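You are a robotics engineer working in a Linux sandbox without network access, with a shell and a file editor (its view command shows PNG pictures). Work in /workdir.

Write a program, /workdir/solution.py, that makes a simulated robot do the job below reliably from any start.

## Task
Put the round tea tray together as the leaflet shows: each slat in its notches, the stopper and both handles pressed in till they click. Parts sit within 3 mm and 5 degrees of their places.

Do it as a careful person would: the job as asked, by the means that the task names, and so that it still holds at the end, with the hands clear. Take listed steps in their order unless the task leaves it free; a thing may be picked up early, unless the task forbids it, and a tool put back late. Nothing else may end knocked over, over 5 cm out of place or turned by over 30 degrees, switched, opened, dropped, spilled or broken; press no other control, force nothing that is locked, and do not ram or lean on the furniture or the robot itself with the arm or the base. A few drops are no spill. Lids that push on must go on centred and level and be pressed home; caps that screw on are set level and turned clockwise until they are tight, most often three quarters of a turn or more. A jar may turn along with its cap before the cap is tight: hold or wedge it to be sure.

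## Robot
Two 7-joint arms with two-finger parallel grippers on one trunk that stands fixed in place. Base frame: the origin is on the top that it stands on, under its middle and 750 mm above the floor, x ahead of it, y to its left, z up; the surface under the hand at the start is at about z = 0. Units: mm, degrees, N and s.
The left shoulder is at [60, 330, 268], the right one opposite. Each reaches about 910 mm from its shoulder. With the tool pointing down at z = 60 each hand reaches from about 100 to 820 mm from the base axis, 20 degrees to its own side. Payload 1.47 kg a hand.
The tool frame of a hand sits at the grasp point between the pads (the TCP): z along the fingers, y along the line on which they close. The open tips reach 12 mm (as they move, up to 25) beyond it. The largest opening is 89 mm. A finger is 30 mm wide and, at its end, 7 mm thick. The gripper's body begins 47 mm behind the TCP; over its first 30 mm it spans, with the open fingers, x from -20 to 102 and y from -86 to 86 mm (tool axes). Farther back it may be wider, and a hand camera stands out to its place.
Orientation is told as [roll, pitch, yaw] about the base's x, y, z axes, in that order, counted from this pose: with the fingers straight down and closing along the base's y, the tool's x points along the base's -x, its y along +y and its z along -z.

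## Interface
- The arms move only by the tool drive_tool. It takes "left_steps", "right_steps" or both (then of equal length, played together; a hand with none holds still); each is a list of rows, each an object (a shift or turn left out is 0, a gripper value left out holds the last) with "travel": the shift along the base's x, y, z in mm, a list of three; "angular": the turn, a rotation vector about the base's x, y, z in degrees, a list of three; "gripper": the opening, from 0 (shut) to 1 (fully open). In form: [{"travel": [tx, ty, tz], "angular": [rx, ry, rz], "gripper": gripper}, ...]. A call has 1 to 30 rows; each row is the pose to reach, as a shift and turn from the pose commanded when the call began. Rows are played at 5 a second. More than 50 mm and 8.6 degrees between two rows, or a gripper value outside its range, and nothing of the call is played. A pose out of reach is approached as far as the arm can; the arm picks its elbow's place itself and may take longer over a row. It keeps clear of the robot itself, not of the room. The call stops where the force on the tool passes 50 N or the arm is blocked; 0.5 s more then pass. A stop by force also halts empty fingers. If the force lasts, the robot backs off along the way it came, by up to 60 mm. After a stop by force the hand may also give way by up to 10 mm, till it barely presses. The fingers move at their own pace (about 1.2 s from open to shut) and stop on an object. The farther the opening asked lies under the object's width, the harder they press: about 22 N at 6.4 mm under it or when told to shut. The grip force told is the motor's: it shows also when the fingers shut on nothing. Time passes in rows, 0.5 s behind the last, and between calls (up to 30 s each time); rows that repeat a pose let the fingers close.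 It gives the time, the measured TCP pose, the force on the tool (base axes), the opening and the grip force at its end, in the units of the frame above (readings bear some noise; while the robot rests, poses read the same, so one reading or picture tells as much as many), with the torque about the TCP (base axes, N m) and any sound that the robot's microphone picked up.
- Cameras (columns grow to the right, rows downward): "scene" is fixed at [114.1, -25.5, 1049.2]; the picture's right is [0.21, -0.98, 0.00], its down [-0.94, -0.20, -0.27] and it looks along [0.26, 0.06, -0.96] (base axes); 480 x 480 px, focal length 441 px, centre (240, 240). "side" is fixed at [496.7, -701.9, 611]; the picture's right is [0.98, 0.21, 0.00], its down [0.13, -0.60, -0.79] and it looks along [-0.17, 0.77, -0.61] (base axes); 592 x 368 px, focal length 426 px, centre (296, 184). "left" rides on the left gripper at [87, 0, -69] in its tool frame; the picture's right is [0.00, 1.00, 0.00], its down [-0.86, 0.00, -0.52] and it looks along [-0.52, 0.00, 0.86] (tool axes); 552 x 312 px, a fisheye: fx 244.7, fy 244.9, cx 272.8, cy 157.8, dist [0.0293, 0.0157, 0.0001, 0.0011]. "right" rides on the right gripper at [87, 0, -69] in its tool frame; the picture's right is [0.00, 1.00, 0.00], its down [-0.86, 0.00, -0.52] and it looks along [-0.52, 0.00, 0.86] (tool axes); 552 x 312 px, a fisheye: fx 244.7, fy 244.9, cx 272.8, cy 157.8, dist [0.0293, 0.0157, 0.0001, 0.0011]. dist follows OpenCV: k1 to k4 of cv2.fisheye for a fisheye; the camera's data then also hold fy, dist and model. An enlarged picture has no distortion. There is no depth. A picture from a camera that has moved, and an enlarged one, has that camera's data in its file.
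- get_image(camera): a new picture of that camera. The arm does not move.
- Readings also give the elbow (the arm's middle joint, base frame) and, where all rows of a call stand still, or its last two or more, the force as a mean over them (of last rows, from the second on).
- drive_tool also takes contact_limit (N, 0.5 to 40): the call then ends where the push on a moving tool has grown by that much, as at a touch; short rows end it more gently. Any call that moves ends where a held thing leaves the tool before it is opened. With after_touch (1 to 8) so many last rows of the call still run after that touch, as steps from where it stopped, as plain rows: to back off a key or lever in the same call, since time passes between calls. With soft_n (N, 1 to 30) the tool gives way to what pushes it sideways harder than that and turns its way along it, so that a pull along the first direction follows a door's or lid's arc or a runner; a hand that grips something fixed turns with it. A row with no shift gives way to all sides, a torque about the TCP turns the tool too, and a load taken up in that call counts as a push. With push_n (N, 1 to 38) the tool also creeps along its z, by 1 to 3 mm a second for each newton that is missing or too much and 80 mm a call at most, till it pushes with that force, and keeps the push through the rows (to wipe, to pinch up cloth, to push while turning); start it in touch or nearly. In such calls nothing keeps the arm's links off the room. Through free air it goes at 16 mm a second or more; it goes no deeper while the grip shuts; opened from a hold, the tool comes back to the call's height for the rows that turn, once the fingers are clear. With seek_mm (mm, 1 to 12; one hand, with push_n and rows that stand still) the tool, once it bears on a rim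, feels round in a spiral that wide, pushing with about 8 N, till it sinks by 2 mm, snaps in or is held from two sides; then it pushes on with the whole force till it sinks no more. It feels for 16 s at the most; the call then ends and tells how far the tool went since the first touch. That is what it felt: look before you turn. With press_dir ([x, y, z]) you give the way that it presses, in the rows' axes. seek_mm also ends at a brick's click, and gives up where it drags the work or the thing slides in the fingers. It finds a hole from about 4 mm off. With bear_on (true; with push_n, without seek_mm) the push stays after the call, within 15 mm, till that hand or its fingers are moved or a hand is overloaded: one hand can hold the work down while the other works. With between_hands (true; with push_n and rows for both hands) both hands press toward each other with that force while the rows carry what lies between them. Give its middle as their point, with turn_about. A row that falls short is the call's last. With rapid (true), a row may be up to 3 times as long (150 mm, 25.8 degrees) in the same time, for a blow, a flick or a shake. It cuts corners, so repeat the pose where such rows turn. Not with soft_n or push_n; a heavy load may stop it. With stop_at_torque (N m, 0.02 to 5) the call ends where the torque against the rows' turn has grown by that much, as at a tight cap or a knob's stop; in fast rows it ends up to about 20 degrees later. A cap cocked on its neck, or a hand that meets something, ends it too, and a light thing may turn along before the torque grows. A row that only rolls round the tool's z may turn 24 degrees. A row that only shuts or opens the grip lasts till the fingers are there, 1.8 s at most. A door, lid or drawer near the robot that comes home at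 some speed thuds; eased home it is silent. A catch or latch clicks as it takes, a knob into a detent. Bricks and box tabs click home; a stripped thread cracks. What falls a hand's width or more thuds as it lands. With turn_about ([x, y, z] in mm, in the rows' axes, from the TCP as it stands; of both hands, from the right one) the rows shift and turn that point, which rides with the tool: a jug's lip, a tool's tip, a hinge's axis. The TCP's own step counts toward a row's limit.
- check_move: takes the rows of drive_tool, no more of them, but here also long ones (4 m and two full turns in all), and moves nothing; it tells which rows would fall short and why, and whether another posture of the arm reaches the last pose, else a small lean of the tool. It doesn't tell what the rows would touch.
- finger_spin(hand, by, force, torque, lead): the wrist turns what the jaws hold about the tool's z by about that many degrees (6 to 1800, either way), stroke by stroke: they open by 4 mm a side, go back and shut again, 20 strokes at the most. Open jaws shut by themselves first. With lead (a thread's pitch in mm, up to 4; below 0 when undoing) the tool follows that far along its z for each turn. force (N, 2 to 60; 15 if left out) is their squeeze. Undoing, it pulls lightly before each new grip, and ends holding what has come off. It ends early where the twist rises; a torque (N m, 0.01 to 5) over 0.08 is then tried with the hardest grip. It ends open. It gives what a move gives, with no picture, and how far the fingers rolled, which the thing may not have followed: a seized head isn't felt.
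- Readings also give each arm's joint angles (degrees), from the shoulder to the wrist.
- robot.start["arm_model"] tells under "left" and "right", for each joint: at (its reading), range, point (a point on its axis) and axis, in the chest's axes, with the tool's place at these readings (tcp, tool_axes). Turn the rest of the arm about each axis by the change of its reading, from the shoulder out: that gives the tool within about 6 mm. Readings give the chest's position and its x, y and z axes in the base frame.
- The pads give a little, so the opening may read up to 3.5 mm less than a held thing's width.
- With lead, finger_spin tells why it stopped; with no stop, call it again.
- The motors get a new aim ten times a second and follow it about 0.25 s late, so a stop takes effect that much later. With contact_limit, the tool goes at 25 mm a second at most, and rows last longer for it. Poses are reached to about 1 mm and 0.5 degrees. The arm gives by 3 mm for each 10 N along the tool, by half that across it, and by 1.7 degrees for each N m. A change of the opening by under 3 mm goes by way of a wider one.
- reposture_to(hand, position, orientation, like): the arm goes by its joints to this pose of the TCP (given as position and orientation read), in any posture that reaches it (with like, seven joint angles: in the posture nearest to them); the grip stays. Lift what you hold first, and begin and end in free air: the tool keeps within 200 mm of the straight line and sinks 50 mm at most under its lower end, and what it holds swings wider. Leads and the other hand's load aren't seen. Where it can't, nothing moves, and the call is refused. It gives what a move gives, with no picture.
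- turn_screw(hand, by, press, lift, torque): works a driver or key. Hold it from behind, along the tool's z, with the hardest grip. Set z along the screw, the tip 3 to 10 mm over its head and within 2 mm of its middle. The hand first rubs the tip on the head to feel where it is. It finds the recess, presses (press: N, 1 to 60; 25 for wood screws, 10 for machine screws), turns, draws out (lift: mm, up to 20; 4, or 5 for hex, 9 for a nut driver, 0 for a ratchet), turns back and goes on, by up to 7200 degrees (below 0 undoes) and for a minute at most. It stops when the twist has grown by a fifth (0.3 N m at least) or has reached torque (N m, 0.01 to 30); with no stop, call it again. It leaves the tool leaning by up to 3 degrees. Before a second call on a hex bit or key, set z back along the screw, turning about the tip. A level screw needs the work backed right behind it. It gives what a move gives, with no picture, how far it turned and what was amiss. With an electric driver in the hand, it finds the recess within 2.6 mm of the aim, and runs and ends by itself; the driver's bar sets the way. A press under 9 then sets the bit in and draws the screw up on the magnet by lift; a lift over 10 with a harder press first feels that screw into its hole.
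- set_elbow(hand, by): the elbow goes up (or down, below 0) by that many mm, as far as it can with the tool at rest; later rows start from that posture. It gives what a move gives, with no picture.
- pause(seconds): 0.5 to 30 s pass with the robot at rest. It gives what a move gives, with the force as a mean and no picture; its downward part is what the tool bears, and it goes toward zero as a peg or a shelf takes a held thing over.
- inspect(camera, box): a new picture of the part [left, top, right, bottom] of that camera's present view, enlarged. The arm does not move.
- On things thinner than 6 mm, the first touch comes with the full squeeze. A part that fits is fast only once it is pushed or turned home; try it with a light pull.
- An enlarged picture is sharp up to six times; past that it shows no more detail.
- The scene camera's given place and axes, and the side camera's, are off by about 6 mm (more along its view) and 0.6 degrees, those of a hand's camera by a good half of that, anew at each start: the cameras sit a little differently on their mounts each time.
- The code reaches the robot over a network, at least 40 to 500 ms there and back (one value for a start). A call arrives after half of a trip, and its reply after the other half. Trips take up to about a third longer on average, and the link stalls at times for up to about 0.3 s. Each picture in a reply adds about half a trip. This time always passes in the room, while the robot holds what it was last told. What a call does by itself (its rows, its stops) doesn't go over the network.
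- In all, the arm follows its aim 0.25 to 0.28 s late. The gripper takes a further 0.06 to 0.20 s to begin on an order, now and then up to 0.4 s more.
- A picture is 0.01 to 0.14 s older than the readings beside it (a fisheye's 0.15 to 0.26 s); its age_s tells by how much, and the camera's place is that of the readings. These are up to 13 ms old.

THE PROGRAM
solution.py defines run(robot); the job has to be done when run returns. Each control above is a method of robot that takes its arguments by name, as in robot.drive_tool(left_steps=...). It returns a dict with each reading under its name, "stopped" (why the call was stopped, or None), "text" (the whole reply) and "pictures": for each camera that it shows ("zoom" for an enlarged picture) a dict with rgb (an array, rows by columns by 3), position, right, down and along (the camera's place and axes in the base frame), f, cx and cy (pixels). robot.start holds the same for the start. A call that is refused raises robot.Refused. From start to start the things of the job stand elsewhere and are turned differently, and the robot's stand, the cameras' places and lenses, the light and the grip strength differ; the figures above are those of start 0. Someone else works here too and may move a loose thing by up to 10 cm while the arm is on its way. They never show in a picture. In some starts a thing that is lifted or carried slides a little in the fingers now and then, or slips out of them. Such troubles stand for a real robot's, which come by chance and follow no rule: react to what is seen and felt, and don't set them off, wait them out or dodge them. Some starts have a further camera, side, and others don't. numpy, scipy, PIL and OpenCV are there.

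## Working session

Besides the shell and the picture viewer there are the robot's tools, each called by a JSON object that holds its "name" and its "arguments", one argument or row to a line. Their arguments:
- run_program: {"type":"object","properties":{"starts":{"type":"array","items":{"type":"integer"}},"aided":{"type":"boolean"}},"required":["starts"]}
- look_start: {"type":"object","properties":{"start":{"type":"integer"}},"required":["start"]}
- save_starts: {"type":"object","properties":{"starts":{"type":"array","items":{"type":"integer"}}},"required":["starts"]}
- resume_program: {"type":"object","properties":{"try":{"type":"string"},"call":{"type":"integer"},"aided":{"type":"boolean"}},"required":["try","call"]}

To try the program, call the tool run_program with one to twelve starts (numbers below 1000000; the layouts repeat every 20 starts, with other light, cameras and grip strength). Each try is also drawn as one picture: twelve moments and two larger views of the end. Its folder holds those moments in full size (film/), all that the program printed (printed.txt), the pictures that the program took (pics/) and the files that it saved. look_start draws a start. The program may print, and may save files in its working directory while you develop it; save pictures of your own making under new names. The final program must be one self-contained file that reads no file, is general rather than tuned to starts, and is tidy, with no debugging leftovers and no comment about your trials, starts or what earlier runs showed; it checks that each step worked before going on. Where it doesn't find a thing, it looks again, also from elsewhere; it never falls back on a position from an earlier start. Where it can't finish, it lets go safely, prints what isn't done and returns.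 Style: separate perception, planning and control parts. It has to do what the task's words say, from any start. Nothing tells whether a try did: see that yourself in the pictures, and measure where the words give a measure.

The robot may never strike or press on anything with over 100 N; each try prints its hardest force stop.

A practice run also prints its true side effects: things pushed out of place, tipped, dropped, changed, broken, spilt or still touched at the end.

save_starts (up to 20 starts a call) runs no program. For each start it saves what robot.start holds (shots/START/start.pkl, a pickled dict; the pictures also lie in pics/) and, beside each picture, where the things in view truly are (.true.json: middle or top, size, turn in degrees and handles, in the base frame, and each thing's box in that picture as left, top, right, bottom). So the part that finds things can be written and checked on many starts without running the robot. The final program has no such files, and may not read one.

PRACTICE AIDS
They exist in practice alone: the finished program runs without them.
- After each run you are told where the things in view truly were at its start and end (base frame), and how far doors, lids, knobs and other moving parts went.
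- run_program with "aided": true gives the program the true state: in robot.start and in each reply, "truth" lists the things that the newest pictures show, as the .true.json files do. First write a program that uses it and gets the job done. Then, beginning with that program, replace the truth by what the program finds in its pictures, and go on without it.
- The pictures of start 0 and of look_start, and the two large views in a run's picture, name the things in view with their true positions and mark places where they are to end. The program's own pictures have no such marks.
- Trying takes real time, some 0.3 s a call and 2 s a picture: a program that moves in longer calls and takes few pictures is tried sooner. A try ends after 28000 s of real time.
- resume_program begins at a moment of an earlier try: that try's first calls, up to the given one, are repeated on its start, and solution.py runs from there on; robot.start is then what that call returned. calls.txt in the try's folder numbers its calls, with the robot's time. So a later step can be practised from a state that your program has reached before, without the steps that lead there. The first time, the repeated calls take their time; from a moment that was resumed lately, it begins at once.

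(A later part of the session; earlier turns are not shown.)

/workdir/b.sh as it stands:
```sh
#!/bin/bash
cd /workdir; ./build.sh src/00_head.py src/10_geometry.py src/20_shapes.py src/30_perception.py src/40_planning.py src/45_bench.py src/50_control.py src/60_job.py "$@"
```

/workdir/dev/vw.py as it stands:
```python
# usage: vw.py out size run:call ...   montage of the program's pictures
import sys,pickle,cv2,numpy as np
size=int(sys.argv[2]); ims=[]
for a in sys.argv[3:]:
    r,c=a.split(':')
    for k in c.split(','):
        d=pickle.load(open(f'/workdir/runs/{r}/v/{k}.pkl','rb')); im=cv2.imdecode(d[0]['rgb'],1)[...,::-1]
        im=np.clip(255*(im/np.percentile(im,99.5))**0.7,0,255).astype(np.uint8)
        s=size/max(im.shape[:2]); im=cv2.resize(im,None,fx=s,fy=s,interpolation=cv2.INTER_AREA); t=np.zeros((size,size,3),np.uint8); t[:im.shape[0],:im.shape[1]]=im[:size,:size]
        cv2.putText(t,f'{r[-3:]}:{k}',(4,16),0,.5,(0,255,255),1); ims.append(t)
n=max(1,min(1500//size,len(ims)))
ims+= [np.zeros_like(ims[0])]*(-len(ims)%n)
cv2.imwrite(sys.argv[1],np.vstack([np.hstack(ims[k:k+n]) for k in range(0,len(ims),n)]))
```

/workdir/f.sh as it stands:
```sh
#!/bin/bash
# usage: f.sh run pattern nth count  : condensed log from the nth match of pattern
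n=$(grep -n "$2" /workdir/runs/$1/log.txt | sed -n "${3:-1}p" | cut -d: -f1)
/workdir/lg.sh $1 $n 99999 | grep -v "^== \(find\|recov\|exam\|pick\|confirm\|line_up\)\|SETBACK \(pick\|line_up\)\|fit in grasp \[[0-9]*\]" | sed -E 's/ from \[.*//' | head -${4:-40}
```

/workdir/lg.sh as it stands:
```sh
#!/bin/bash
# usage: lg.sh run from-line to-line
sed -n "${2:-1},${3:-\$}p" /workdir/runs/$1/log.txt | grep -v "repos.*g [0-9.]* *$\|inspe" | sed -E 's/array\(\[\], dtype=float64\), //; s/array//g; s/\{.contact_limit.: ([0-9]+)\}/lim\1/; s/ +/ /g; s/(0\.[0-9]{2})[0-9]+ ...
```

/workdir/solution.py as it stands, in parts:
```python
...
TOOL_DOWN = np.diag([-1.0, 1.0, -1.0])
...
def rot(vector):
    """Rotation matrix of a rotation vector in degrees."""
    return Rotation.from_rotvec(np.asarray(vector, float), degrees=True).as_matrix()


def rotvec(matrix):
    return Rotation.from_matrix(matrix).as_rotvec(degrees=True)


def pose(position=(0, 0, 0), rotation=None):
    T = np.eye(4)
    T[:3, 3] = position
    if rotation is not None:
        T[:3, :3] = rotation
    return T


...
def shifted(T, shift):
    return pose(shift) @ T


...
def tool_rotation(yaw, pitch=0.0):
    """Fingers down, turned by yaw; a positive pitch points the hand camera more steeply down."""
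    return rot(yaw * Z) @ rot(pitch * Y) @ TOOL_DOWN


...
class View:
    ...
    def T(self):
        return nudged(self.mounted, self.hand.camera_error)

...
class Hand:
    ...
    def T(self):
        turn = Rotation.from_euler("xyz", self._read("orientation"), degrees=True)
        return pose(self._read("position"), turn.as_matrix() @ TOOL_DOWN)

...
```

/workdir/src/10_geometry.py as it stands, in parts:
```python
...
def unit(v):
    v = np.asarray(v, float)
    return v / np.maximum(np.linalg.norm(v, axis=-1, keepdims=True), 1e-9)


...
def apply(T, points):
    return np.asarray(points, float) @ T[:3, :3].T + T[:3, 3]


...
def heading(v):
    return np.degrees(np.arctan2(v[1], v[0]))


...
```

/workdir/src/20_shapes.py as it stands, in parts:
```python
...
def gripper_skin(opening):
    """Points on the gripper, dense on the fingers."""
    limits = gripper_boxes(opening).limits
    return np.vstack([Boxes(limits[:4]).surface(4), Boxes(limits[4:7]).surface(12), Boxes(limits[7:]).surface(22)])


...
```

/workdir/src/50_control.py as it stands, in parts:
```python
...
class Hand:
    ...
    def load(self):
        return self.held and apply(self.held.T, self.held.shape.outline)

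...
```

View /workdir/runs/024_start412/pics/421_side.png

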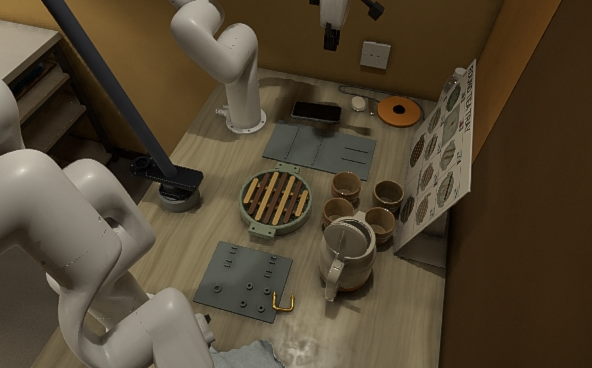

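```bash
cd /workdir && cat > /tmp/x.py <<'EOF'


def run(robot):
    import pickle
    T0 = pose(robot.start["right_position"], Rotation.from_euler("xyz", robot.start["right_orientation"], degrees=True).as_matrix() @ TOOL_DOWN)
    rng = np.random.default_rng(1)
    out = []

    def rows_for(poses):
        return [{"travel": (T[:3, 3] - T0[:3, 3]).tolist(), "angular": rotvec(T[:3, :3] @ T0[:3, :3].T).tolist()} for T in poses]

    for k in range(260):
        yaw = rng.uniform(40, 260)
        tilt = rot(rng.uniform(0, 42) * (rot(rng.uniform(0, 360) * Z) @ X))
        az = rng.uniform(-30, 60)
        out_dir = rot(az * Z) @ X
        R = tilt @ tool_rotation(yaw + az)
        if (R[:, 2] @ out_dir) > 0.1:
            continue
        z = rng.choice([32, 40, 50, 65])
        poses = [shifted(T0, (120, 0, 60)), pose(np.array([60, -330, z + 60]) + 280 * out_dir, R)]
        radii = np.r_[260, 230, np.arange(205, 76, -5)]
        poses += [pose(np.array([60, -330, z]) + r * out_dir, R) for r in radii]
        try:
            r = robot.check_move(right_steps=rows_for(poses))
        except robot.Refused as e:
            print(e)
            continue
        out.append((poses, r["text"]))
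    pickle.dump(out, open("guard.pkl", "wb"))
    for poses, text in out[:8]:
        print(text[-170:])
    print(len(out))
EOF
./b.sh && cat /tmp/x.py >> solution.py
```

```text
2268 solution.py
```

{"name": "resume_program", "arguments": {
  "try": "023_start412",
  "call": 364
}}

```text
start 412: the program ran to its end; ended at 700 s after 171 calls; force stops 0; side effects: none; picture: runs/025_start412/film.png
truly, at the start (base frame, mm): longest dark slat middle [267.0, 280.0, 20.0], turned 0.0 degrees; long pale slat middle [266.0, 214.0, 20.0], turned 167.0 degrees; long pale slat middle [267.0, 338.0, 20.0], turned 0.0 degrees; short dark slat middle [321.0, 399.0, 17.0], turned -148.0 degrees; short dark slat middle [267.0, 309.0, 20.0], turned 0.0 degrees; short pale slat middle [510.0, 231.0, 7.0], turned 164.0 degrees; short pale slat middle [444.0, 372.0, 7.0], turned 178.0 degrees; notched bearer middle [247.0, -109.0, 20.0], turned 1.0 degrees; notched bearer middle [210.0, -175.0, 18.0], turned 0.0 degrees; brass handle middle [352.0, -198.0, 10.0], turned 10.0 degrees; brass handle middle [154.0, -309.0, 22.0], turned 47.0 degrees; red drain stopper middle [157.0, -239.0, 19.0], turned 8.0 degrees; kettle lid button middle [452.0, -145.0, 148.0], slid to -0.0 (shut 0.0, open 3.0); kettle lid middle [456.0, -122.0, 207.0], turned to 80.0 degrees (shut 0.0, open 80.0); leather tray middle [584.0, -511.0, 11.0], turned -89.0 degrees; kettle switch middle [451.0, -151.0, 16.0], turned to 0.0 degrees (shut 0.0, open 14.0)
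truly, at the end (base frame, mm): longest dark slat middle [253.0, 49.0, 35.0], turned -90.0 degrees; long pale slat middle [276.0, 49.0, 35.0], turned 90.0 degrees; long pale slat middle [230.0, 49.0, 35.0], turned -90.0 degrees; short dark slat middle [207.0, 50.0, 35.0], turned 89.0 degrees; short dark slat middle [299.0, 50.0, 35.0], turned -90.0 degrees; short pale slat middle [322.0, 51.0, 35.0], turned -90.0 degrees; short pale slat middle [184.0, 51.0, 35.0], turned 90.0 degrees; notched bearer middle [253.0, 76.0, 22.0], turned 0.0 degrees; notched bearer middle [253.0, 24.0, 22.0], turned -180.0 degrees; brass handle middle [352.0, -198.0, 10.0], turned 10.0 degrees; brass handle middle [154.0, -309.0, 22.0], turned 47.0 degrees; cleaning cloth middle [345.0, -411.0, 5.0]; bearer board middle [249.0, -172.0, 9.0], turned -89.0 degrees; teaspoon middle [232.0, -578.0, 7.0], turned -2.0 degrees; kettle lid button middle [452.0, -145.0, 148.0], slid to -0.0 (shut 0.0, open 3.0); kettle switch middle [451.0, -151.0, 16.0], turned to 0.0 degrees (shut 0.0, open 14.0)
truly, parts that move: kettle lid button slides from 0 (shut) to 3 (open) mm: -0 at the start, -0 to -0 on the way, -0 at the end; kettle lid turns from 0 (shut) to 80 (open) degrees: 80 at the start, 80 to 80 on the way, 80 at the end; kettle switch turns from 0 (shut) to 14 (open) degrees: 0 at the start, 0 to 0 on the way, 0 at the end
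all short: row 24, 25, 26, 27, 28, 29, 30 (row 24: the arm would meet the robot's body; short by 6.0 mm and 0.0 degrees; no clear posture reaches the last pose from here)
ld fall short: row 25, 26, 27, 28, 29, 30 (row 25: the arm would meet the robot's body; short by 6.0 mm and 0.0 degrees; no clear posture reaches the last pose from here)
 22, 23, 24, 25, 26, 27, 28, 29, 30 (row 15: joint 4 at its end (1 is at the shoulder); short by 7.0 mm and 0.0 degrees; no clear posture reaches the last pose from here)
0, 21, 22, 23, 24, 25, 26, 27, 28, 29, 30 (row 13: the arm would meet the robot's body; short by 6.0 mm and 0.0 degrees; no clear posture reaches the last pose from here)
0, 21, 22, 23, 24, 25, 26, 27, 28, 29, 30 (row 11: the arm would meet the robot's body; short by 4.0 mm and 0.0 degrees; no clear posture reaches the last pose from here)
, 23, 24, 25, 26, 27, 28, 29, 30 (row 14: joint 2, 4 at its end (1 is at the shoulder); short by 7.0 mm and 0.0 degrees; no clear posture reaches the last pose from here)
short: row 23, 24, 25, 26, 27, 28, 29, 30 (row 23: the arm would meet the robot's body; short by 6.0 mm and 0.0 degrees; no clear posture reaches the last pose from here)
ld fall short: row 25, 26, 27, 28, 29, 30 (row 25: the arm would meet the robot's body; short by 7.0 mm and 0.0 degrees; no clear posture reaches the last pose from here)
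171
```

```bash
cd /workdir/dev && cat > t_guard.py <<'EOF'
from rv import *
out=pickle.load(open('/workdir/runs/025_start412/guard.pkl','rb'))
B=np.array([60,-330.])
sk=gripper_skin(17)
data=[]
for poses,text in out:
    m=re.search(r"\(row (\d+): ([^;]*); short by ([\d.]+) mm and ([\d.]+)",text)
    if not m or 'body' not in m.group(2): continue
    k=int(m.group(1))-1; sh=float(m.group(3))
    if k<3: continue
    T=poses[k]; d=unit(poses[k-1][:3,3]-T[:3,3]); T=shifted(T,sh*d)
    P=apply(T,sk); r=np.linalg.norm(P[:,:2]-B,axis=1)
    j=r.argmin(); low=P[:,2]<45
    data.append(T)
    rt=np.linalg.norm(T[:2,3]-B)
    out_dir=unit(np.r_[T[:2,3]-B,0])
    print(f"rTCP {rt:5.0f} z {T[2,3]:3.0f} az {heading(out_dir):4.0f} out in tool {(out_dir@T[:3,:3]).round(2)} rmin {r[j]:5.0f} at z {P[j,2]:4.0f} tool {sk[j].round(0)} rlow {r[low].min() if low.any() else 0:5.0f}") if rt<150 else None
pickle.dump(data,open('/tmp/guard.pkl','wb')); print(len(data))
EOF
python t_guard.py | sort -k2 -n | head -70
```

```text
111
rTCP    97 z  32 az   58 out in tool [ 0.71 -0.62 -0.33] rmin    68 at z   16 tool [-16.  16.  25.] rlow    68
rTCP    99 z  40 az   58 out in tool [ 0.6   0.79 -0.12] rmin    62 at z   54 tool [-16. -58. -29.] rlow    75
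rTCP   103 z  50 az   53 out in tool [ 0.77  0.58 -0.27] rmin    71 at z  140 tool [-38. -52. -78.] rlow    75
rTCP   104 z  50 az   25 out in tool [ 0.94 -0.32 -0.13] rmin    63 at z  141 tool [-38.  52. -78.] rlow    83
rTCP   104 z  65 az   56 out in tool [-0.34 -0.9  -0.27] rmin    54 at z  109 tool [ 16.  58. -29.] rlow    84
rTCP   105 z  32 az  -22 out in tool [ 0.77  0.53 -0.35] rmin    76 at z   16 tool [-16. -16.  25.] rlow    76
rTCP   105 z  40 az   34 out in tool [ 0.8   0.22 -0.57] rmin    76 at z   28 tool [-16. -16.  25.] rlow    76
rTCP   105 z  40 az   38 out in tool [ 0.77  0.02 -0.64] rmin    78 at z   31 tool [-16.  -8.  25.] rlow    78
rTCP   105 z  40 az   41 out in tool [ 0.73 -0.59 -0.34] rmin    76 at z   24 tool [-16.  16.  25.] rlow    76
rTCP   105 z  65 az   24 out in tool [ 0.96 -0.12 -0.24] rmin    75 at z  156 tool [-57. -16. -80.] rlow    82
rTCP   105 z  65 az   59 out in tool [ 0.72 -0.53 -0.44] rmin    75 at z   52 tool [-16.  16.  25.] rlow    89
rTCP   106 z  32 az   39 out in tool [ 0.32  0.8  -0.5 ] rmin    72 at z   83 tool [-16. -58. -29.] rlow    77
rTCP   106 z  40 az  -14 out in tool [ 0.97 -0.   -0.26] rmin    72 at z  132 tool [-57.   0. -80.] rlow    85
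rTCP   106 z  40 az  -28 out in tool [ 0.79 -0.49 -0.37] rmin    77 at z   99 tool [-16.  58. -29.] rlow    78
rTCP   107 z  32 az    8 out in tool [ 0.68 -0.62 -0.4 ] rmin    77 at z   19 tool [-16.  16.  25.] rlow    77
rTCP   107 z  32 az   38 out in tool [ 0.27  0.73 -0.63] rmin    77 at z   27 tool [-16. -16.  25.] rlow    77
rTCP   107 z  40 az   26 out in tool [ 0.79  0.5  -0.35] rmin    77 at z   97 tool [-16. -58. -29.] rlow    79
rTCP   107 z  40 az   35 out in tool [ 0.71 -0.52 -0.47] rmin    76 at z   28 tool [-16.  16.  25.] rlow    76
rTCP   107 z  50 az   42 out in tool [-0.66 -0.64 -0.39] rmin    71 at z  106 tool [ 16.  58. -29.] rlow    77
rTCP   107 z  50 az   50 out in tool [-0.38 -0.8  -0.47] rmin    70 at z  102 tool [ 16.  58. -29.] rlow    77
rTCP   108 z  40 az    4 out in tool [ 0.86  0.38 -0.33] rmin    81 at z  137 tool [-38. -52. -78.] rlow    82
rTCP   108 z  40 az   23 out in tool [ 0.69 -0.66 -0.29] rmin    68 at z   92 tool [-16.  58. -29.] rlow    80
rTCP   108 z  40 az  -20 out in tool [ 0.94 -0.21 -0.26] rmin    72 at z  133 tool [-57.  16. -80.] rlow    85
rTCP   109 z  32 az   -8 out in tool [ 0.52 -0.74 -0.43] rmin    71 at z   87 tool [-16.  58. -29.] rlow    79
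rTCP   109 z  50 az   -5 out in tool [ 0.76 -0.62 -0.17] rmin    67 at z  100 tool [-16.  58. -29.] rlow    84
rTCP   109 z  50 az   25 out in tool [ 0.63  0.75 -0.22] rmin    64 at z  140 tool [-38. -52. -78.] rlow    82
rTCP   110 z  40 az   13 out in tool [ 0.81 -0.25 -0.53] rmin    81 at z   29 tool [-16.  16.  25.] rlow    81
rTCP   110 z  40 az   14 out in tool [ 0.47  0.8  -0.37] rmin    75 at z   79 tool [-16. -58. -29.] rlow    82
rTCP   110 z  40 az  -21 out in tool [ 0.55 -0.73 -0.41] rmin    72 at z   93 tool [-16.  58. -29.] rlow    80
rTCP   110 z  50 az   28 out in tool [ 0.16  0.84 -0.52] rmin    73 at z  106 tool [-16. -58. -29.] rlow    83
rTCP   110 z  65 az    5 out in tool [ 0.89  0.38 -0.26] rmin    74 at z  158 tool [-57. -16. -80.] rlow    88
rTCP   110 z  65 az   -5 out in tool [-0.24 -0.95 -0.19] rmin    61 at z   98 tool [ 16.  58. -29.] rlow    92
rTCP   111 z  40 az   19 out in tool [ 0.67 -0.59 -0.45] rmin    80 at z   98 tool [-16.  58. -29.] rlow    81
rTCP   111 z  40 az  -26 out in tool [ 0.31  0.86 -0.4 ] rmin    74 at z   83 tool [-16. -58. -29.] rlow    84
rTCP   111 z  50 az   21 out in tool [ 0.35 -0.8  -0.49] rmin    79 at z   96 tool [-16.  58. -29.] rlow    82
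rTCP   112 z  65 az    2 out in tool [ 0.34 -0.82 -0.47] rmin    74 at z  118 tool [-16.  58. -29.] rlow    95
rTCP   112 z  65 az   24 out in tool [ 0.78 -0.5  -0.38] rmin    83 at z  123 tool [-16.  58. -29.] rlow    95
rTCP   112 z  65 az  -12 out in tool [ 0.83  0.17 -0.54] rmin    85 at z   58 tool [-16. -16.  25.] rlow    92
rTCP   112 z  65 az  -23 out in tool [-0.11 -0.82 -0.55] rmin    79 at z  123 tool [ 16.  58. -29.] rlow   105
rTCP   113 z  32 az  -29 out in tool [ 0.62  0.73 -0.29] rmin    74 at z   77 tool [-16. -58. -29.] rlow    85
rTCP   113 z  40 az  -10 out in tool [ 0.98  0.16 -0.08] rmin    71 at z  117 tool [-57. -16. -80.] rlow    96
rTCP   113 z  40 az  -29 out in tool [ 0.73  0.66 -0.17] rmin    69 at z   89 tool [-16. -58. -29.] rlow    88
rTCP   113 z  50 az   -2 out in tool [-0.06 -0.79 -0.61] rmin    85 at z   39 tool [ 8. 16. 25.] rlow    85
rTCP   113 z  65 az   -1 out in tool [ 0.15 -0.86 -0.49] rmin    75 at z  120 tool [-16.  58. -29.] rlow    97
rTCP   114 z  40 az  -15 out in tool [ 0.37  0.72 -0.59] rmin    83 at z   32 tool [-16. -16.  25.] rlow    83
rTCP   114 z  50 az   19 out in tool [ 0.74 -0.43 -0.51] rmin    84 at z   41 tool [-16.  16.  25.] rlow    84
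rTCP   114 z  50 az  -11 out in tool [-0.53 -0.74 -0.42] rmin    79 at z   98 tool [ 16.  58. -29.] rlow    84
rTCP   114 z  65 az   32 out in tool [-0.24 -0.93 -0.27] rmin    64 at z  109 tool [ 16.  58. -29.] rlow    93
rTCP   115 z  32 az   56 out in tool [-0.11 -0.92 -0.37] rmin    70 at z   82 tool [ 16.  58. -29.] rlow    89
rTCP   115 z  40 az   35 out in tool [-0.38 -0.81 -0.44] rmin    76 at z   91 tool [ 16.  58. -29.] rlow    86
rTCP   115 z  50 az    7 out in tool [ 0.73 -0.68 -0.06] rmin    61 at z  129 tool [-38.  52. -78.] rlow    92
rTCP   116 z  32 az   55 out in tool [ 0.89 -0.45  0.04] rmin    69 at z   99 tool [-57.  16. -80.] rlow    91
rTCP   117 z  40 az   -2 out in tool [ 0.29  0.9  -0.34] rmin    75 at z   81 tool [-16. -58. -29.] rlow    90
rTCP   118 z  32 az   -4 out in tool [-0.4  -0.84 -0.37] rmin    75 at z   81 tool [ 16.  58. -29.] rlow    90
rTCP   118 z  32 az   10 out in tool [ 0.47  0.81 -0.35] rmin    74 at z   82 tool [-16. -58. -29.] rlow    89
rTCP   118 z  32 az   57 out in tool [ 0.93  0.29 -0.21] rmin    79 at z  120 tool [-57. -16. -80.] rlow    95
rTCP   118 z  40 az   44 out in tool [ 0.54  0.83 -0.18] rmin    67 at z   83 tool [-16. -58. -29.] rlow    93
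rTCP   118 z  65 az   20 out in tool [-0.47 -0.87 -0.14] rmin    64 at z  104 tool [ 16.  58. -29.] rlow    94
rTCP   119 z  40 az  -14 out in tool [ 0.44  0.85 -0.31] rmin    75 at z   82 tool [-16. -58. -29.] rlow    92
rTCP   119 z  50 az   46 out in tool [-0.17 -0.97 -0.17] rmin    66 at z   87 tool [ 16.  58. -29.] rlow    94
rTCP   120 z  65 az   43 out in tool [ 0.15 -0.99 -0.05] rmin    65 at z   93 tool [ -5.  58. -29.] rlow   101
rTCP   120 z  65 az   52 out in tool [ 0.56 -0.83  0.04] rmin    62 at z  107 tool [-16.  58. -40.] rlow   100
rTCP   121 z  65 az   16 out in tool [ 0.16 -0.98 -0.13] rmin    69 at z   97 tool [ -5.  58. -29.] rlow   100
rTCP   121 z  65 az   29 out in tool [-0.04 -0.99 -0.1 ] rmin    65 at z  102 tool [ 16.  58. -29.] rlow   103
rTCP   123 z  40 az  -26 out in tool [ 0.94  0.3  -0.19] rmin    81 at z  130 tool [-57. -16. -80.] rlow   100
rTCP   123 z  50 az  -19 out in tool [ 0.29 -0.94 -0.19] rmin    70 at z   88 tool [-16.  58. -29.] rlow    97
rTCP   124 z  40 az   57 out in tool [ 0.86 -0.48 -0.15] rmin    78 at z  130 tool [-38.  52. -78.] rlow   100
rTCP   125 z  32 az  -28 out in tool [ 0.83  0.56 -0.  ] rmin    72 at z  112 tool [-57. -16. -80.] rlow    93
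rTCP   127 z  65 az  -23 out in tool [ 0.18  0.97 -0.16] rmin    72 at z  104 tool [-16. -58. -29.] rlow   106
```

```bash
cd /workdir && ./f.sh 023_start414 "== fill handle" 1 125 | cut -c1-165
```

```text
== fill handle[0. 106.1 55.3]
 m_part [368, 370] None
 m_part [372, 374] handle [205.3 -255.1 12.7] yaw -103.3 pitch -3.6 roll 91.2 s 0.74 l 243
 #375 r (2, 0.66) -> [217.4, -258.4, 107.5] F [0.0, 0.4, 0.0] o 58.6 
== grasp right T [199.5 -255.3 35.9] yaw -12.1 pitch -18.8 roll -176.2 grip (50, 1.0, [0., 23.4, 5.1]) handle[205.3 -255.1 12.7]
 fit in grasp [372, 374, 377] handle [205.3 -255.1 12.7] yaw -103.6 pitch -3.7 roll 91.1 s 0.74 l 240
 #378 r (6, [-13.3, 5.9, -41.9]) lim5 -> [202.5, -256.7, 48.7] F [0.1, 0.3, 0.1] o 58.6 
 #379 r (11, [-4.2, 1.9, -13.2]) lim3 -> [200.1, -255.2, 38.3] F [0.0, 0.0, 0.3] o 58.6 row 10 : TOUCH 
 #380 r (8, [-0.7, 0.3, -2.1]) -> [200.1, -254.4, 37.9] F [-1.2, -0.2, 4.3] T [0.17, -0.04, 0.03] o 58.7 
 SETBACK grasp Setback the fingers met something on the way down
 #381 r (2, 0.70) -> [199.8, -254.6, 37.9] F [0.3, 0.1, -0.4] o 62.2 
 #382 r (9, [18., -8., 56.7]) lim8 -> [218.2, -262.9, 93.6] F [0.0, 0.3, -0.3] o 62.2 
 #383 r (2, [0., 0., 1.]) lim8 -> [218.1, -262.8, 94.5] F [-0.9, 0.1, -0.8] o 62.2 
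 m_part [385, 387] handle [204.9 -255.3 12.1] yaw -103.4 pitch -3.4 roll 91.2 s 0.74 l 242
 #388 l (2, 0.69) -> [309.2, 330.6, 337.6] F [0.0, 0.8, -0.6] o 61.5 
== grasp left T [217.5 -259.6 33.6] yaw -12.9 pitch -8.8 roll -176.6 grip (53, 2.25, [0., 21.3, -13.7]) handle[204.9 -255.3 12.1]
 fit in grasp [385, 387, 392] handle [204.8 -255.2 12.2] yaw -103.5 pitch -3.4 roll 91.3 s 0.75 l 240
 #393 l (6, [-5.7, 3.9, -41.]) lim5 -> [219.7, -261.2, 46.9] F [-0.3, -1.0, -0.9] o 61.5 
 #394 l (11, [-1.9, 1.3, -13.8]) lim3 -> [217.5, -259.6, 33.5] F [0.7, -0.8, 1.3] o 61.5 
 #395 l (2, 0.0) -> [218.1, -260.0, 35.6] F [0.6, 0.0, 3.6] o 51.6 
 #396 l (9, [0., 0., 58.4]) lim8 -> [217.0, -259.1, 42.3] F [0.3, 3.3, 4.6] o 12.9 row 3 : the held thing left the tool 
 TEXT left joints allow a turn about the tool's z of: [130.0, -130.0] | stopped in row 3 (left hand): the held thing left the tool; the commanded pose is now the mea
 #397 l (2, 0.0) -> [216.7, -260.2, 43.0] F [0.7, 0.7, 4.5] o 0.2 
 SETBACK grasp Dropped it slipped out of the fingers
 #398 l (2, 0.04) -> [216.6, -260.2, 43.2] F [-0.8, 0.1, 0.3] o 3.9 row 2 : the held thing left the tool 
 TEXT left joints allow a turn about the tool's z of: [130.0, -130.0] | stopped in row 2 (left hand): the held thing left the tool; the commanded pose is now the mea
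 #399 l (9, [8.1, -5.5, 59.2]) lim8 -> [225.0, -265.5, 102.6] F [0.4, -0.2, -0.1] o 3.9 
 #400 l (2, [0., 0., 1.]) lim8 -> [224.7, -265.6, 103.8] F [-0.2, 0.0, 0.0] o 3.9 
== survey
 spot_parts [404, 406, 408, 411, 413, 415] handle [275.7 -300.3 10.8] yaw 4.8 pitch 2.9 roll 92.5 s 0.82 l 270
 spot_parts [404, 406, 408, 411, 413, 415] handle [204.1 -277.7 15.7] yaw -100.3 pitch -12.1 roll 92.5 s 0.76 l 274
 m_part [418, 420] handle [274.1 -299.5 5.6] yaw 6.1 pitch 0.4 roll 90.3 s 0.71 l 252
 #421 r (2, 0.69) -> [275.3, -299.8, 108.3] F [0.9, -0.1, 0.0] o 62.2 
== grasp right T [272.5 -285.7 24.6] yaw 96.1 pitch 0.3 roll 179.6 grip (53, 2.0, [0., 18.9, -14.]) handle[274.1 -299.5 5.6]
 fit in grasp [418, 420, 423] handle [274.4 -299.5 5.4] yaw 5.3 pitch 0.9 roll 93.2 s 0.68 l 250
 #424 r (6, [0.6, 0.3, -46.2]) lim5 -> [272.8, -286.9, 38.7] F [0.7, 0.1, 0.3] o 62.2 
 #425 r (11, [0.1, 0.1, -14.]) lim3 -> [271.9, -285.7, 24.9] F [0.0, 0.1, -0.1] o 62.2 
 #426 r (2, 0.0) -> [271.9, -285.7, 25.1] F [-0.4, 0.1, 0.5] o 53.0 
 #427 r (10, [0., 0., 64.]) lim8 -> [272.2, -286.5, 88.1] F [-0.5, 0.3, -1.0] o 53.0 
== pass_over right handle[0. 106.1 55.3]
 #428 l (2, 0.19) -> [309.7, 329.5, 338.0] F [0.2, 0.1, 0.4] o 16.6 
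 m_held [431, 432] handle [290.4 24.6 131.3] yaw -178.8 pitch 1.2 roll 47.9 s 0.71 l 192
 held [-14.7 -0.2 19.2] yaw 90.2 pitch -1.5 roll -87.2 53
 #433 l (4, [0.3, -22.5, -26.]) -> [281.2, 80.2, 182.1] F [-0.2, -0.7, 0.5] o 16.6 
 #434 l (5, [0., -26.7, -24.1]) lim4 -> [281.7, 53.0, 157.7] F [0.5, -1.0, -0.1] o 16.6 
 #435 l (9, [0., -10.4, -9.4]) lim3 -> [281.9, 43.4, 147.2] F [0.2, -0.6, 0.3] o 16.6 
 #436 l (2, 0.0) -> [281.8, 42.5, 147.1] F [0.1, -1.0, 0.6] o 8.6 
 #437 r (2, 0.69) -> [290.2, 0.6, 134.4] F [-0.4, 0.4, -0.1] o 61.5 
 #438 r (6, [-0., -17.7, 17.7]) lim6 -> [290.4, -17.4, 152.2] F [0.5, -0.4, 0.9] o 61.5 
 #439 r (4, [-0., -35.4, 35.4]) -> [289.2, -53.0, 187.8] F [0.3, 0.5, 0.2] o 61.5 
 m_held [443] handle [252.4 155.2 88.2] yaw -177.5 pitch -0.6 roll 0.4 s 0.72 l 118
 check_held [] handle [251. 155.8 85.5] yaw -178.8 pitch 0.1 roll 0.1 s 0.64 l 129
 m_held [443, 445] handle [251.2 155.9 85.5] yaw -179.4 pitch 0.3 roll -0.2 s 0.66 l 135
 held [8.3 0.3 23.9] yaw 179.5 pitch -0.2 roll 179.7 8
 m_tub [443] [252.7 49.4 0.2] yaw 0.3 pitch 0.0 roll 0.0 s 0.96 l 153
== insert left handle[0. 106.1 55.3] [243.5 156. 79.4] yaw -0.2 pitch 0.2 roll 179.8
 #446 l (2, [0.4, 0.3, 0.2]) -> [243.8, 156.1, 109.6] F [-0.7, -0.5, -0.6] o 8.6 
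 #447 l (5, [0., 0., -18.2]) lim4 -> [243.0, 156.0, 90.9] F [0.2, 0.1, -0.4] o 8.6 
 #448 l (18, [0., 0., -16.]) lim6 -> [243.3, 156.3, 79.9] F [-0.7, -1.0, 0.5] o 8.6 row 17 : TOUCH 
 #449 l (11, [0., 0., -9.8]) lim8 -> [243.4, 156.2, 80.0] F [0.1, -0.1, 0.9] o 8.6 row 3 : TOUCH {'heard': 'snap'}
 #450 l (2, 0.19) -> [243.4, 156.2, 80.0] F [0.7, 0.1, -0.1] o 17.1 
 #451 l (6, [-0.1, 0.1, 25.]) lim6 -> [242.8, 156.3, 104.4] F [-0.5, 0.2, -0.7] o 17.1 
 #452 l (3, [0., 0., 35.]) -> [243.9, 156.0, 139.8] F [0.0, -0.5, 0.2] o 17.1 
 m_tub [453, 456] [252.1 49.8 0.1] yaw 0.4 pitch 0.0 roll 0.0 s 0.86 l 308
 m_tub [453, 456] [252.1 49.8 0.1] yaw 0.4 pitch 0.0 roll 0.0 s 0.86 l 308
== fill handle[0. -106.1 55.3]
 m_part [460, 462] handle [201.9 -276.3 9.4] yaw -100.7 pitch -11.2 roll 90.8 s 0.71 l 242
 #463 r (2, 0.66) -> [227.0, -286.1, 109.7] F [0.8, -0.1, 1.0] o 58.4 
== grasp right T [195.7 -279.7 32.2] yaw -6.9 pitch -18.8 roll -168.2 grip (50, 1.0, [0., 23.4, 5.1]) handle[201.9 -276.3 9.4]
 fit in grasp [460, 462, 465] handle [201.8 -276.3 9.5] yaw -100.8 pitch -11.3 roll 90.8 s 0.73 l 239
 #466 r (7, [-15.7, 13., -50.]) lim5 -> [198.0, -283.8, 45.8] F [-0.6, 0.9, -0.7] o 58.4 
 #467 r (11, [-4., 3.4, -13.]) lim3 -> [195.6, -279.2, 32.4] F [0.4, -0.3, 0.4] o 58.4 
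 #468 r (2, 0.0) -> [195.8, -279.3, 32.5] F [-0.1, 0.7, 0.3] o 50.3 
 #469 r (9, [0., 0., 63.9]) lim8 -> [195.4, -280.4, 97.4] F [0.1, 0.6, -0.2] o 50.3 
== pass_over right handle[0. -106.1 55.3]
 #470 l (2, 0.19) -> [309.8, 329.9, 338.2] F [-0.4, -0.4, -0.8] o 17.1 
 m_held [473, 474] handle [290.4 24. 130.7] yaw -179.6 pitch 0.5 roll 53.3 s 0.76 l 191
 held [12.3 -0.2 19.8] yaw 90.1 pitch -0.7 roll -71.7 50
 #475 l (4, [0.3, -30.9, -17.5]) -> [284.8, 83.8, 175.7] F [0.2, 1.0, 0.1] o 17.1 
 #476 l (5, [0., -28.9, -21.5]) lim4 -> [284.7, 54.6, 154.1] F [-0.3, -0.8, -0.1] o 17.1 
 #477 l (9, [0., -11.2, -8.4]) lim3 -> [284.7, 44.0, 145.3] F [0.8, 0.3, 0.1] o 17.1 
 #478 l (2, 0.0) -> [284.7, 44.0, 145.1] F [0.2, 0.1, -0.2] o 8.0 
 #479 r (2, 0.66) -> [290.2, 14.7, 152.1] F [0.1, -0.5, -0.7] o 59.5 
 #480 r (6, [-0., -20.5, 14.3]) lim6 -> [289.6, -5.3, 166.6] F [-0.1, 0.4, -0.7] o 59.5 
 #481 r (4, [-0., -41., 28.7]) -> [290.2, -46.7, 195.7] F [-0.7, 0.1, -0.1] o 59.5 
 m_held [485] handle [255.1 -57.8 90.1] yaw -175.7 pitch -1.9 roll -0.3 s 0.59 l 107
 check_held [] handle [251.6 -57.3 85.3] yaw -177.6 pitch 0.1 roll -0.0 s 0.48 l 117
 m_held [485, 487] handle [251.5 -57.1 85.1] yaw -177.9 pitch 0.7 roll -1.9 s 0.54 l 131
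 held [4.8 0.4 24.9] yaw 178.2 pitch -0.6 roll 178.1 8
 m_tub [485] [251.6 50.4 0.1] yaw 0.3 pitch 0.0 roll 0.0 s 0.90 l 159
== insert left handle[0. -106.1 55.3] [247.4 -54.6 80.2] yaw -1.5 pitch 0.7 roll 178.1
 #488 l (2, [0.3, 1.8, -0.1]) -> [247.1, -54.3, 109.8] F [-0.3, -0.2, -0.4] o 8.0 
 #489 l (4, [0., 0., -17.9]) lim4 -> [246.8, -55.6, 92.3] F [-0.3, 0.0, -0.1] o 8.0 
 #490 l (18, [0., 0., -16.]) lim6 -> [246.6, -54.7, 87.9] F [-0.9, 0.9, 0.5] o 8.0 row 8 : TOUCH 
 #491 l (6, [0., 0., -2.5]) -> [246.7, -54.8, 87.6] F [-2.5, 2.5, 3.8] o 8.0 
 #492 l (3) {'push_n': 9, 'seek_mm': 4} -> [246.6, -55.0, 80.2] F [0.3, -1.0, -0.3] o 8.0 row 3 : it sank and bears again, or is held from two sides {'the left tool 
 TEXT left joints allow a turn about the tool's z of: [240.0, -110.0] | the left tool went since the first touch: [-0.3, 0.0, -7.6] | heard: snap | stopped in row 3 
 #493 l (2, 0.19) -> [246.6, -54.8, 80.1] F [0.0, 0.7, -0.4] o 16.6 
 #494 l (6, [-0.3, 1.2, 25.]) lim6 -> [246.3, -53.8, 105.7] F [0.1, -0.3, 0.0] o 16.6 
 #495 l (3, [0., 0., 35.]) -> [246.5, -52.4, 140.5] F [-0.8, -0.2, -0.5] o 16.6 
 m_tub [496, 499] [251.7 49.8 0.1] yaw 0.4 pitch 0.0 roll 0.0 s 0.91 l 212
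 m_tub [496, 499] [251.7 49.8 0.1] yaw 0.4 pitch 0.0 roll 0.0 s 0.91 l 212
== review
 REFUSED reposture_to reposture_to was refused: it found no way there; nothing moved right [217. -19. 160.] [33. -44. 50. 171. 92. 18. -63.] [0.1, -45.0, -0.1, 135.8
 m_tub [502, 505, 507] [251.8 49.8 0.] yaw 0.1 pitch 0.0 roll 0.0 s 0.86 l 260
 m_tub [502, 505, 507] [251.8 49.8 0.] yaw 0.1 pitch 0.0 roll 0.0 s 0.86 l 260
 m_fitted [502, 505, 507] longest dark slat [252.5 49.2 35.5] yaw 90.9 pitch -0.0 roll -0.0 s 0.79 l 465
 m_fitted [502, 505, 507] long pale slat [274.9 50.1 35.9] yaw 90.8 pitch 0.1 roll -0.0 s 0.73 l 530
 m_fitted [502, 505, 507] long pale slat [229.5 49.5 35.9] yaw 91.2 pitch -0.0 roll -0.0 s 0.77 l 491
 m_fitted [502, 505, 507] short dark slat [298.3 49.6 35.3] yaw 91.1 pitch 0.0 roll -0.0 s 0.67 l 506
 m_fitted [502, 505, 507] short dark slat [206.4 49.3 35.5] yaw 90.9 pitch -0.0 roll -0.0 s 0.82 l 450
 m_fitted [502, 505, 507] short pale slat [321.3 49.8 36.] yaw 91.1 pitch 0.3 roll -0.0 s 0.65 l 414
 m_fitted [502, 505, 507] short pale slat [183.4 48.9 36.3] yaw 91.2 pitch -0.3 roll -0.0 s 0.69 l 362
== finish
```

```bash
cd /workdir && grep -n "spot_parts" runs/023_start414/log.txt | cut -c1-150 | head -12; python dev/vw.py /tmp/a.png 400 023_start414:11,17,368,370,374,377,392,404
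```

```text
72: spot_parts [6, 12, 18, 25, 31, 37] long pale slat [263.2 336.9  14.3] yaw 0.4 pitch -0.5 roll -3.1 s 0.87 l 592 12.5s
73: spot_parts [6, 12, 18, 25, 31, 37] long pale slat [266.2 219.9  20.5] yaw 0.6 pitch 1.1 roll -0.9 s 0.87 l 591 12.5s
74: spot_parts [6, 12, 18, 25, 31, 37] short dark slat [266.  248.8  19.9] yaw 0.4 pitch 1.7 roll 0.1 s 0.85 l 547 12.5s
75: spot_parts [6, 12, 18, 25, 31, 37] bearer [ 266.  -112.2   20.7] yaw 7.6 pitch 0.0 roll -3.4 s 0.85 l 666 12.5s
76: spot_parts [6, 12, 18, 25, 31, 37] longest dark slat [476.5 281.9   3.9] yaw 88.5 pitch -0.6 roll 1.0 s 0.82 l 598 12.5s
77: spot_parts [6, 12, 18, 25, 31, 37] bearer [ 252.3 -157.5   23.1] yaw -0.4 pitch 0.6 roll 2.4 s 0.74 l 695 12.5s
78: spot_parts [6, 12, 18, 25, 31, 37] short dark slat [251.7 397.5  13.2] yaw 149.7 pitch 7.5 roll 88.9 s 0.64 l 481 12.5s
79: spot_parts [6, 12, 18, 25, 31, 37] short pale slat [396.2 279.1  18.7] yaw 90.1 pitch -2.0 roll -1.5 s 0.86 l 418 12.5s
80: spot_parts [6, 12, 18, 25, 31, 37] short pale slat [436.1 278.8  16.8] yaw 90.2 pitch 3.5 roll 0.0 s 0.85 l 416 12.5s
81: spot_parts [6, 12, 18, 25, 31, 37] stopper [ 352.9 -244.7   10.6] yaw -90.7 pitch 1.4 roll 37.5 s 0.67 l 89 12.5s
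82: spot_parts [6, 12, 18, 25, 31, 37] handle [ 271.5 -271.7   21.6] yaw 6.7 pitch -0.8 roll -0.1 s 0.78 l 247 12.5s
83: spot_parts [6, 12, 18, 25, 31, 37] handle [ 193.9 -254.6   13. ] yaw -108.8 pitch -15.0 roll 77.9 s 0.75 l 284 12.5sTraceback (most recent call last):
  File "/workdir/dev/vw.py", line 7, in <module>
    d=pickle.load(open(f'/workdir/runs/{r}/v/{k}.pkl','rb')); im=cv2.imdecode(d[0]['rgb'],1)[...,::-1]
                  ~~~~^^^^^^^^^^^^^^^^^^^^^^^^^^^^^^^^^^^^^
FileNotFoundError: [Errno 2] No such file or directory: '/workdir/runs/023_start414/v/11.pkl'
```

View /tmp/a.png

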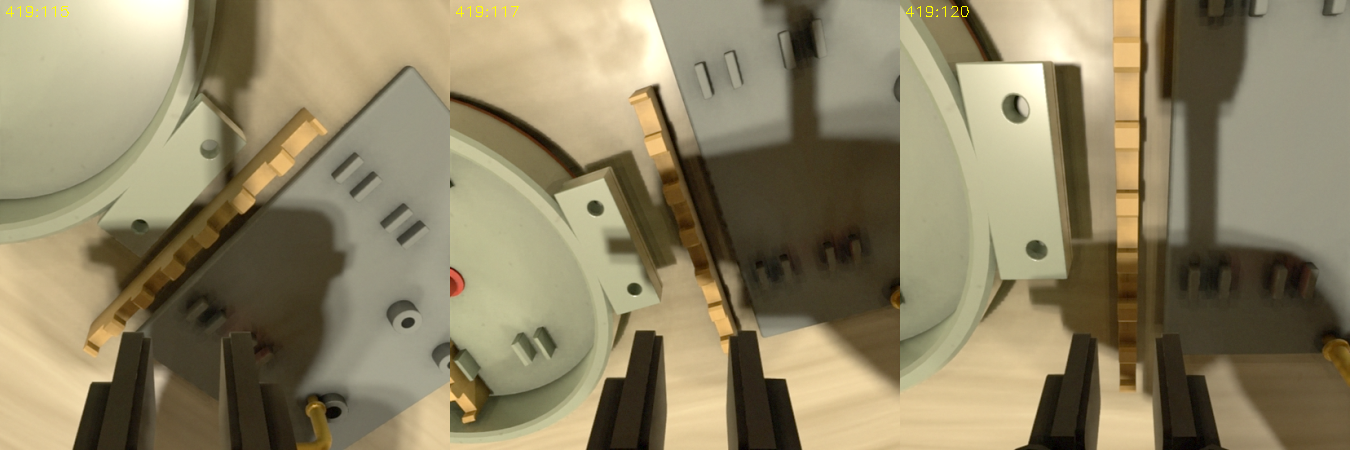

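```bash
cd /workdir && python dev/vw.py /tmp/a.png 400 023_start414:12,18,368,370,374,377,392,406; ./f.sh 023_start414 "== fill stopper" 1 62 | cut -c1-165
```

```text
== fill stopper[0. 0. 15.]
 m_part [68, 70] stopper [353.4 -244.1 11.] yaw 1.2 pitch 34.0 roll 0.3 s 0.77 l 71
 #71 r (2, 0.25) -> [347.4, -239.9, 95.6] F [0.5, 0.0, 0.4] o 23.1 
== grasp right T [336. -244.7 37.9] yaw -178.7 pitch -14.0 roll 179.7 grip (14, 2.0, [0.7, 0., 32.1]) stopper[353.4 -244.1 11.]
 fit in grasp [68, 70, 73] stopper [353.4 -244.1 10.6] yaw -1.0 pitch 35.4 roll 1.6 s 0.76 l 69
 #74 r (6, [10.1, 0.5, -40.3]) lim5 -> [332.8, -244.6, 51.3] F [0.2, -0.2, 0.8] o 23.1 
 #75 r (11, [3.4, 0.1, -13.6]) lim3 -> [336.6, -244.1, 38.2] F [-0.3, -1.0, 0.5] o 23.1 
 #76 r (2, 0.0) -> [336.7, -244.1, 38.4] F [1.3, 1.1, 0.9] o 13.9 
 #77 r (10, [0., 0., 64.1]) lim8 -> [336.7, -244.6, 101.3] F [-0.7, 0.5, -0.2] o 13.9 
 m_held [79] stopper [252.8 48. 69.] yaw -59.7 pitch -0.1 roll -0.3 s 0.88 l 38
 check_held [] stopper [251.5 50.1 75.2] yaw -59.6 pitch 0.0 roll 0.0 s 0.63 l 35
 m_held [79, 81, 83] stopper [251.9 49.6 74.5] yaw -59.4 pitch 4.9 roll -1.0 s 0.82 l 36
 held [-10.8 -0.1 31.1] yaw 179.8 pitch -24.9 roll 179.0 14
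 m_tub [79] [252.3 49.5 -0.] yaw -0.0 pitch 0.0 roll -0.0 s 0.91 l 615
== insert right stopper[0. 0. 15.] [253.4 46.5 47.7] yaw 120.4 pitch 24.9 roll 178.9
 #84 r (2, [0.6, -1.9, 0.5]) -> [253.3, 46.4, 107.1] F [0.9, 0.3, -0.3] o 13.9 
 #85 r (10, [0., 0., -49.9]) lim4 -> [253.4, 47.2, 58.2] F [-0.2, -1.0, -0.1] o 13.9 
 #86 r (16, [0., 0., -14.]) lim6 -> [253.6, 47.0, 51.8] F [-1.0, 0.1, 0.8] o 13.9 row 9 : TOUCH 
 #87 r (6, [0., 0., -2.5]) -> [253.3, 46.1, 49.2] F [-0.5, -1.4, -0.6] o 13.9 
 #88 r (7, [0., 0., -5.6]) lim6 -> [253.6, 46.4, 47.3] F [0.1, -0.1, -0.1] o 13.9 row 6 : TOUCH {'heard': 'snap'}
 #89 r (2, 0.25) -> [253.6, 46.3, 47.3] F [-0.3, 0.4, 0.8] o 22.1 
 #90 r (6, [4.9, -9.3, 22.7]) lim6 -> [258.8, 36.7, 69.6] F [-0.2, 0.3, -0.4] o 22.1 
 #91 r (3, [0., 0., 35.]) -> [258.9, 35.8, 104.1] F [-0.3, 0.2, -0.7] o 22.1 
 m_tub [92, 95] [252. 49.5 0.] yaw -0.0 pitch 0.0 roll 0.0 s 0.85 l 594
 m_tub [92, 95] [252. 49.5 0.] yaw -0.0 pitch 0.0 roll 0.0 s 0.85 l 594
== fill bearer[0. 26.3 22.]
 m_part [97, 99] bearer [266.8 -111.9 21.] yaw 7.6 pitch -0.4 roll 0.8 s 0.77 l 535
 #100 r (2, 0.19) -> [283.5, -116.5, 155.2] F [0.6, 0.8, 0.0] o 16.6 
== grasp right T [267. -112.2 43.6] yaw 7.6 pitch -0.4 roll -179.2 grip (8, 0.0, [0., 0., 22.6]) bearer[266.8 -111.9 21.]
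 fit in grasp [97, 99, 102] bearer [266.8 -111.8 20.8] yaw 7.6 pitch -0.4 roll 0.8 s 0.70 l 574
 #103 r (5, [-0.3, 0.5, -31.7]) lim5 -> [267.5, -113.5, 57.2] F [0.1, 0.1, 0.0] o 16.6 
 #104 r (11, [-0.1, 0.2, -14.]) lim3 -> [266.6, -111.9, 43.7] F [0.4, -0.8, 0.4] o 16.6 
 #105 r (2, 0.0) -> [266.7, -111.8, 43.8] F [0.4, -0.7, 0.6] o 8.0 
 #106 r (8, [0., 0., 9.]) lim8 -> [266.2, -112.2, 51.3] F [0.3, 1.0, -1.9] o 8.0 
 #107 pause r {'seconds': 1.5} -> [266.2, -112.2, 51.3] F [-0.4, 0.8, -3.0] o 8.0 
== work_free right [267. -112.1 43.4] yaw 7.6 pitch -0.4 roll -179.2
 #108 r (6, [0., 0., -9.]) lim4 -> [267.0, -111.4, 44.1] F [0.2, 0.4, -0.2] o 8.0 row 6 : TOUCH 
 #109 r (10, [6.5, 0.9, 11.2]) -> [273.1, -109.7, 54.8] F [-0.9, 1.1, -1.5] o 8.0 
 #110 r (3, [0.5, -2.8, 0.]) -> [273.7, -113.2, 55.3] F [-1.8, 0.0, -2.0] o 8.0 
 #111 r (5, [-0.8, 5.6, 0.]) -> [273.5, -107.7, 55.6] F [0.7, 1.6, -1.9] o 8.0 
 #112 r (3, [0.3, -2.8, 0.]) -> [273.4, -110.9, 55.1] F [-0.1, 0.3, -2.7] o 8.0 
 #113 r (7, [0., 0., 8.]) lim8 -> [273.2, -110.7, 63.0] F [-0.8, 0.5, -2.6] o 8.0 
 #114 pause r {'seconds': 1.5} -> [273.2, -110.7, 63.0] F [-0.6, 0.1, -2.7] o 8.0 
 #115 r (4, [0., 0., -8.]) lim4 -> [273.2, -110.2, 54.7] F [-1.2, -0.3, -1.4] o 8.0 
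 #116 r (8, [-6.5, -0.9, -11.9]) lim4 -> [267.2, -110.7, 44.9] F [1.8, 0.8, 1.4] o 8.0 
 #117 r (11, [-6.5, -0.9, 11.9]) -> [260.1, -112.4, 55.2] F [0.9, -0.7, 0.0] o 8.0 
 #118 r (3, [-0.4, 2.8, 0.]) -> [259.4, -109.4, 54.0] F [-1.0, -0.3, -1.2] o 8.0 
 #119 r (5, [0.7, -5.6, 0.]) -> [260.3, -115.1, 54.9] F [0.6, 0.3, -1.8] o 8.0 
 #120 r (3, [-0.3, 2.8, 0.]) -> [261.0, -112.7, 55.0] F [-1.2, 0.3, -2.2] o 8.0 
 #121 r (7, [0., 0., 8.]) lim8 -> [260.1, -111.9, 62.6] F [0.1, -0.6, -2.6] o 8.0 
 #122 pause r {'seconds': 1.5} -> [260.2, -111.8, 62.6] F [0.0, -0.2, -2.2] o 8.0 
 #123 r (4, [0., 0., -8.]) lim4 -> [260.4, -111.7, 55.3] F [-0.2, -0.4, -1.6] o 8.0 
 #124 r (8, [6.5, 0.9, -11.9]) lim4 -> [264.6, -111.1, 49.9] F [-0.1, 0.0, 0.7] o 8.0 row 6 : TOUCH 
 #125 r (9, [9.7, 1.3, 6.]) -> [273.8, -110.2, 55.0] F [-0.6, -0.8, -0.4] T [0.03, -0.26, -0.03] o 8.0 
 #126 r (3, [0.5, -2.8, 0.]) -> [273.2, -113.6, 54.0] F [-0.5, -1.4, -1.4] o 8.0 
 #127 r (5, [-0.8, 5.6, 0.]) -> [273.1, -108.1, 55.1] F [0.7, 1.0, 0.2] o 8.0 
 #128 r (4, [0.5, -3., 0.3]) -> [272.9, -110.5, 55.2] F [-0.4, -0.1, -0.5] o 8.0 
 #129 r (7, [0., 0., 8.]) lim8 -> [273.3, -110.6, 63.6] F [0.3, 0.8, 0.0] o 8.0 
 #130 r (6, [-6.5, -0.9, 35.6]) lim8 -> [267.4, -112.2, 98.9] F [0.2, -0.4, -0.8] o 8.0 
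 m_held [132] bearer [252.5 75.5 77.4] yaw -0.2 pitch 9.7 roll 0.0 s 0.91 l 307
 check_held [] bearer [251.9 75.5 76.] yaw -0.1 pitch -0.2 roll 0.1 s 0.62 l 309
 m_held [132, 134, 136] bearer [253. 75.1 76.] yaw 0.2 pitch 10.2 roll -0.8 s 0.73 l 486
```

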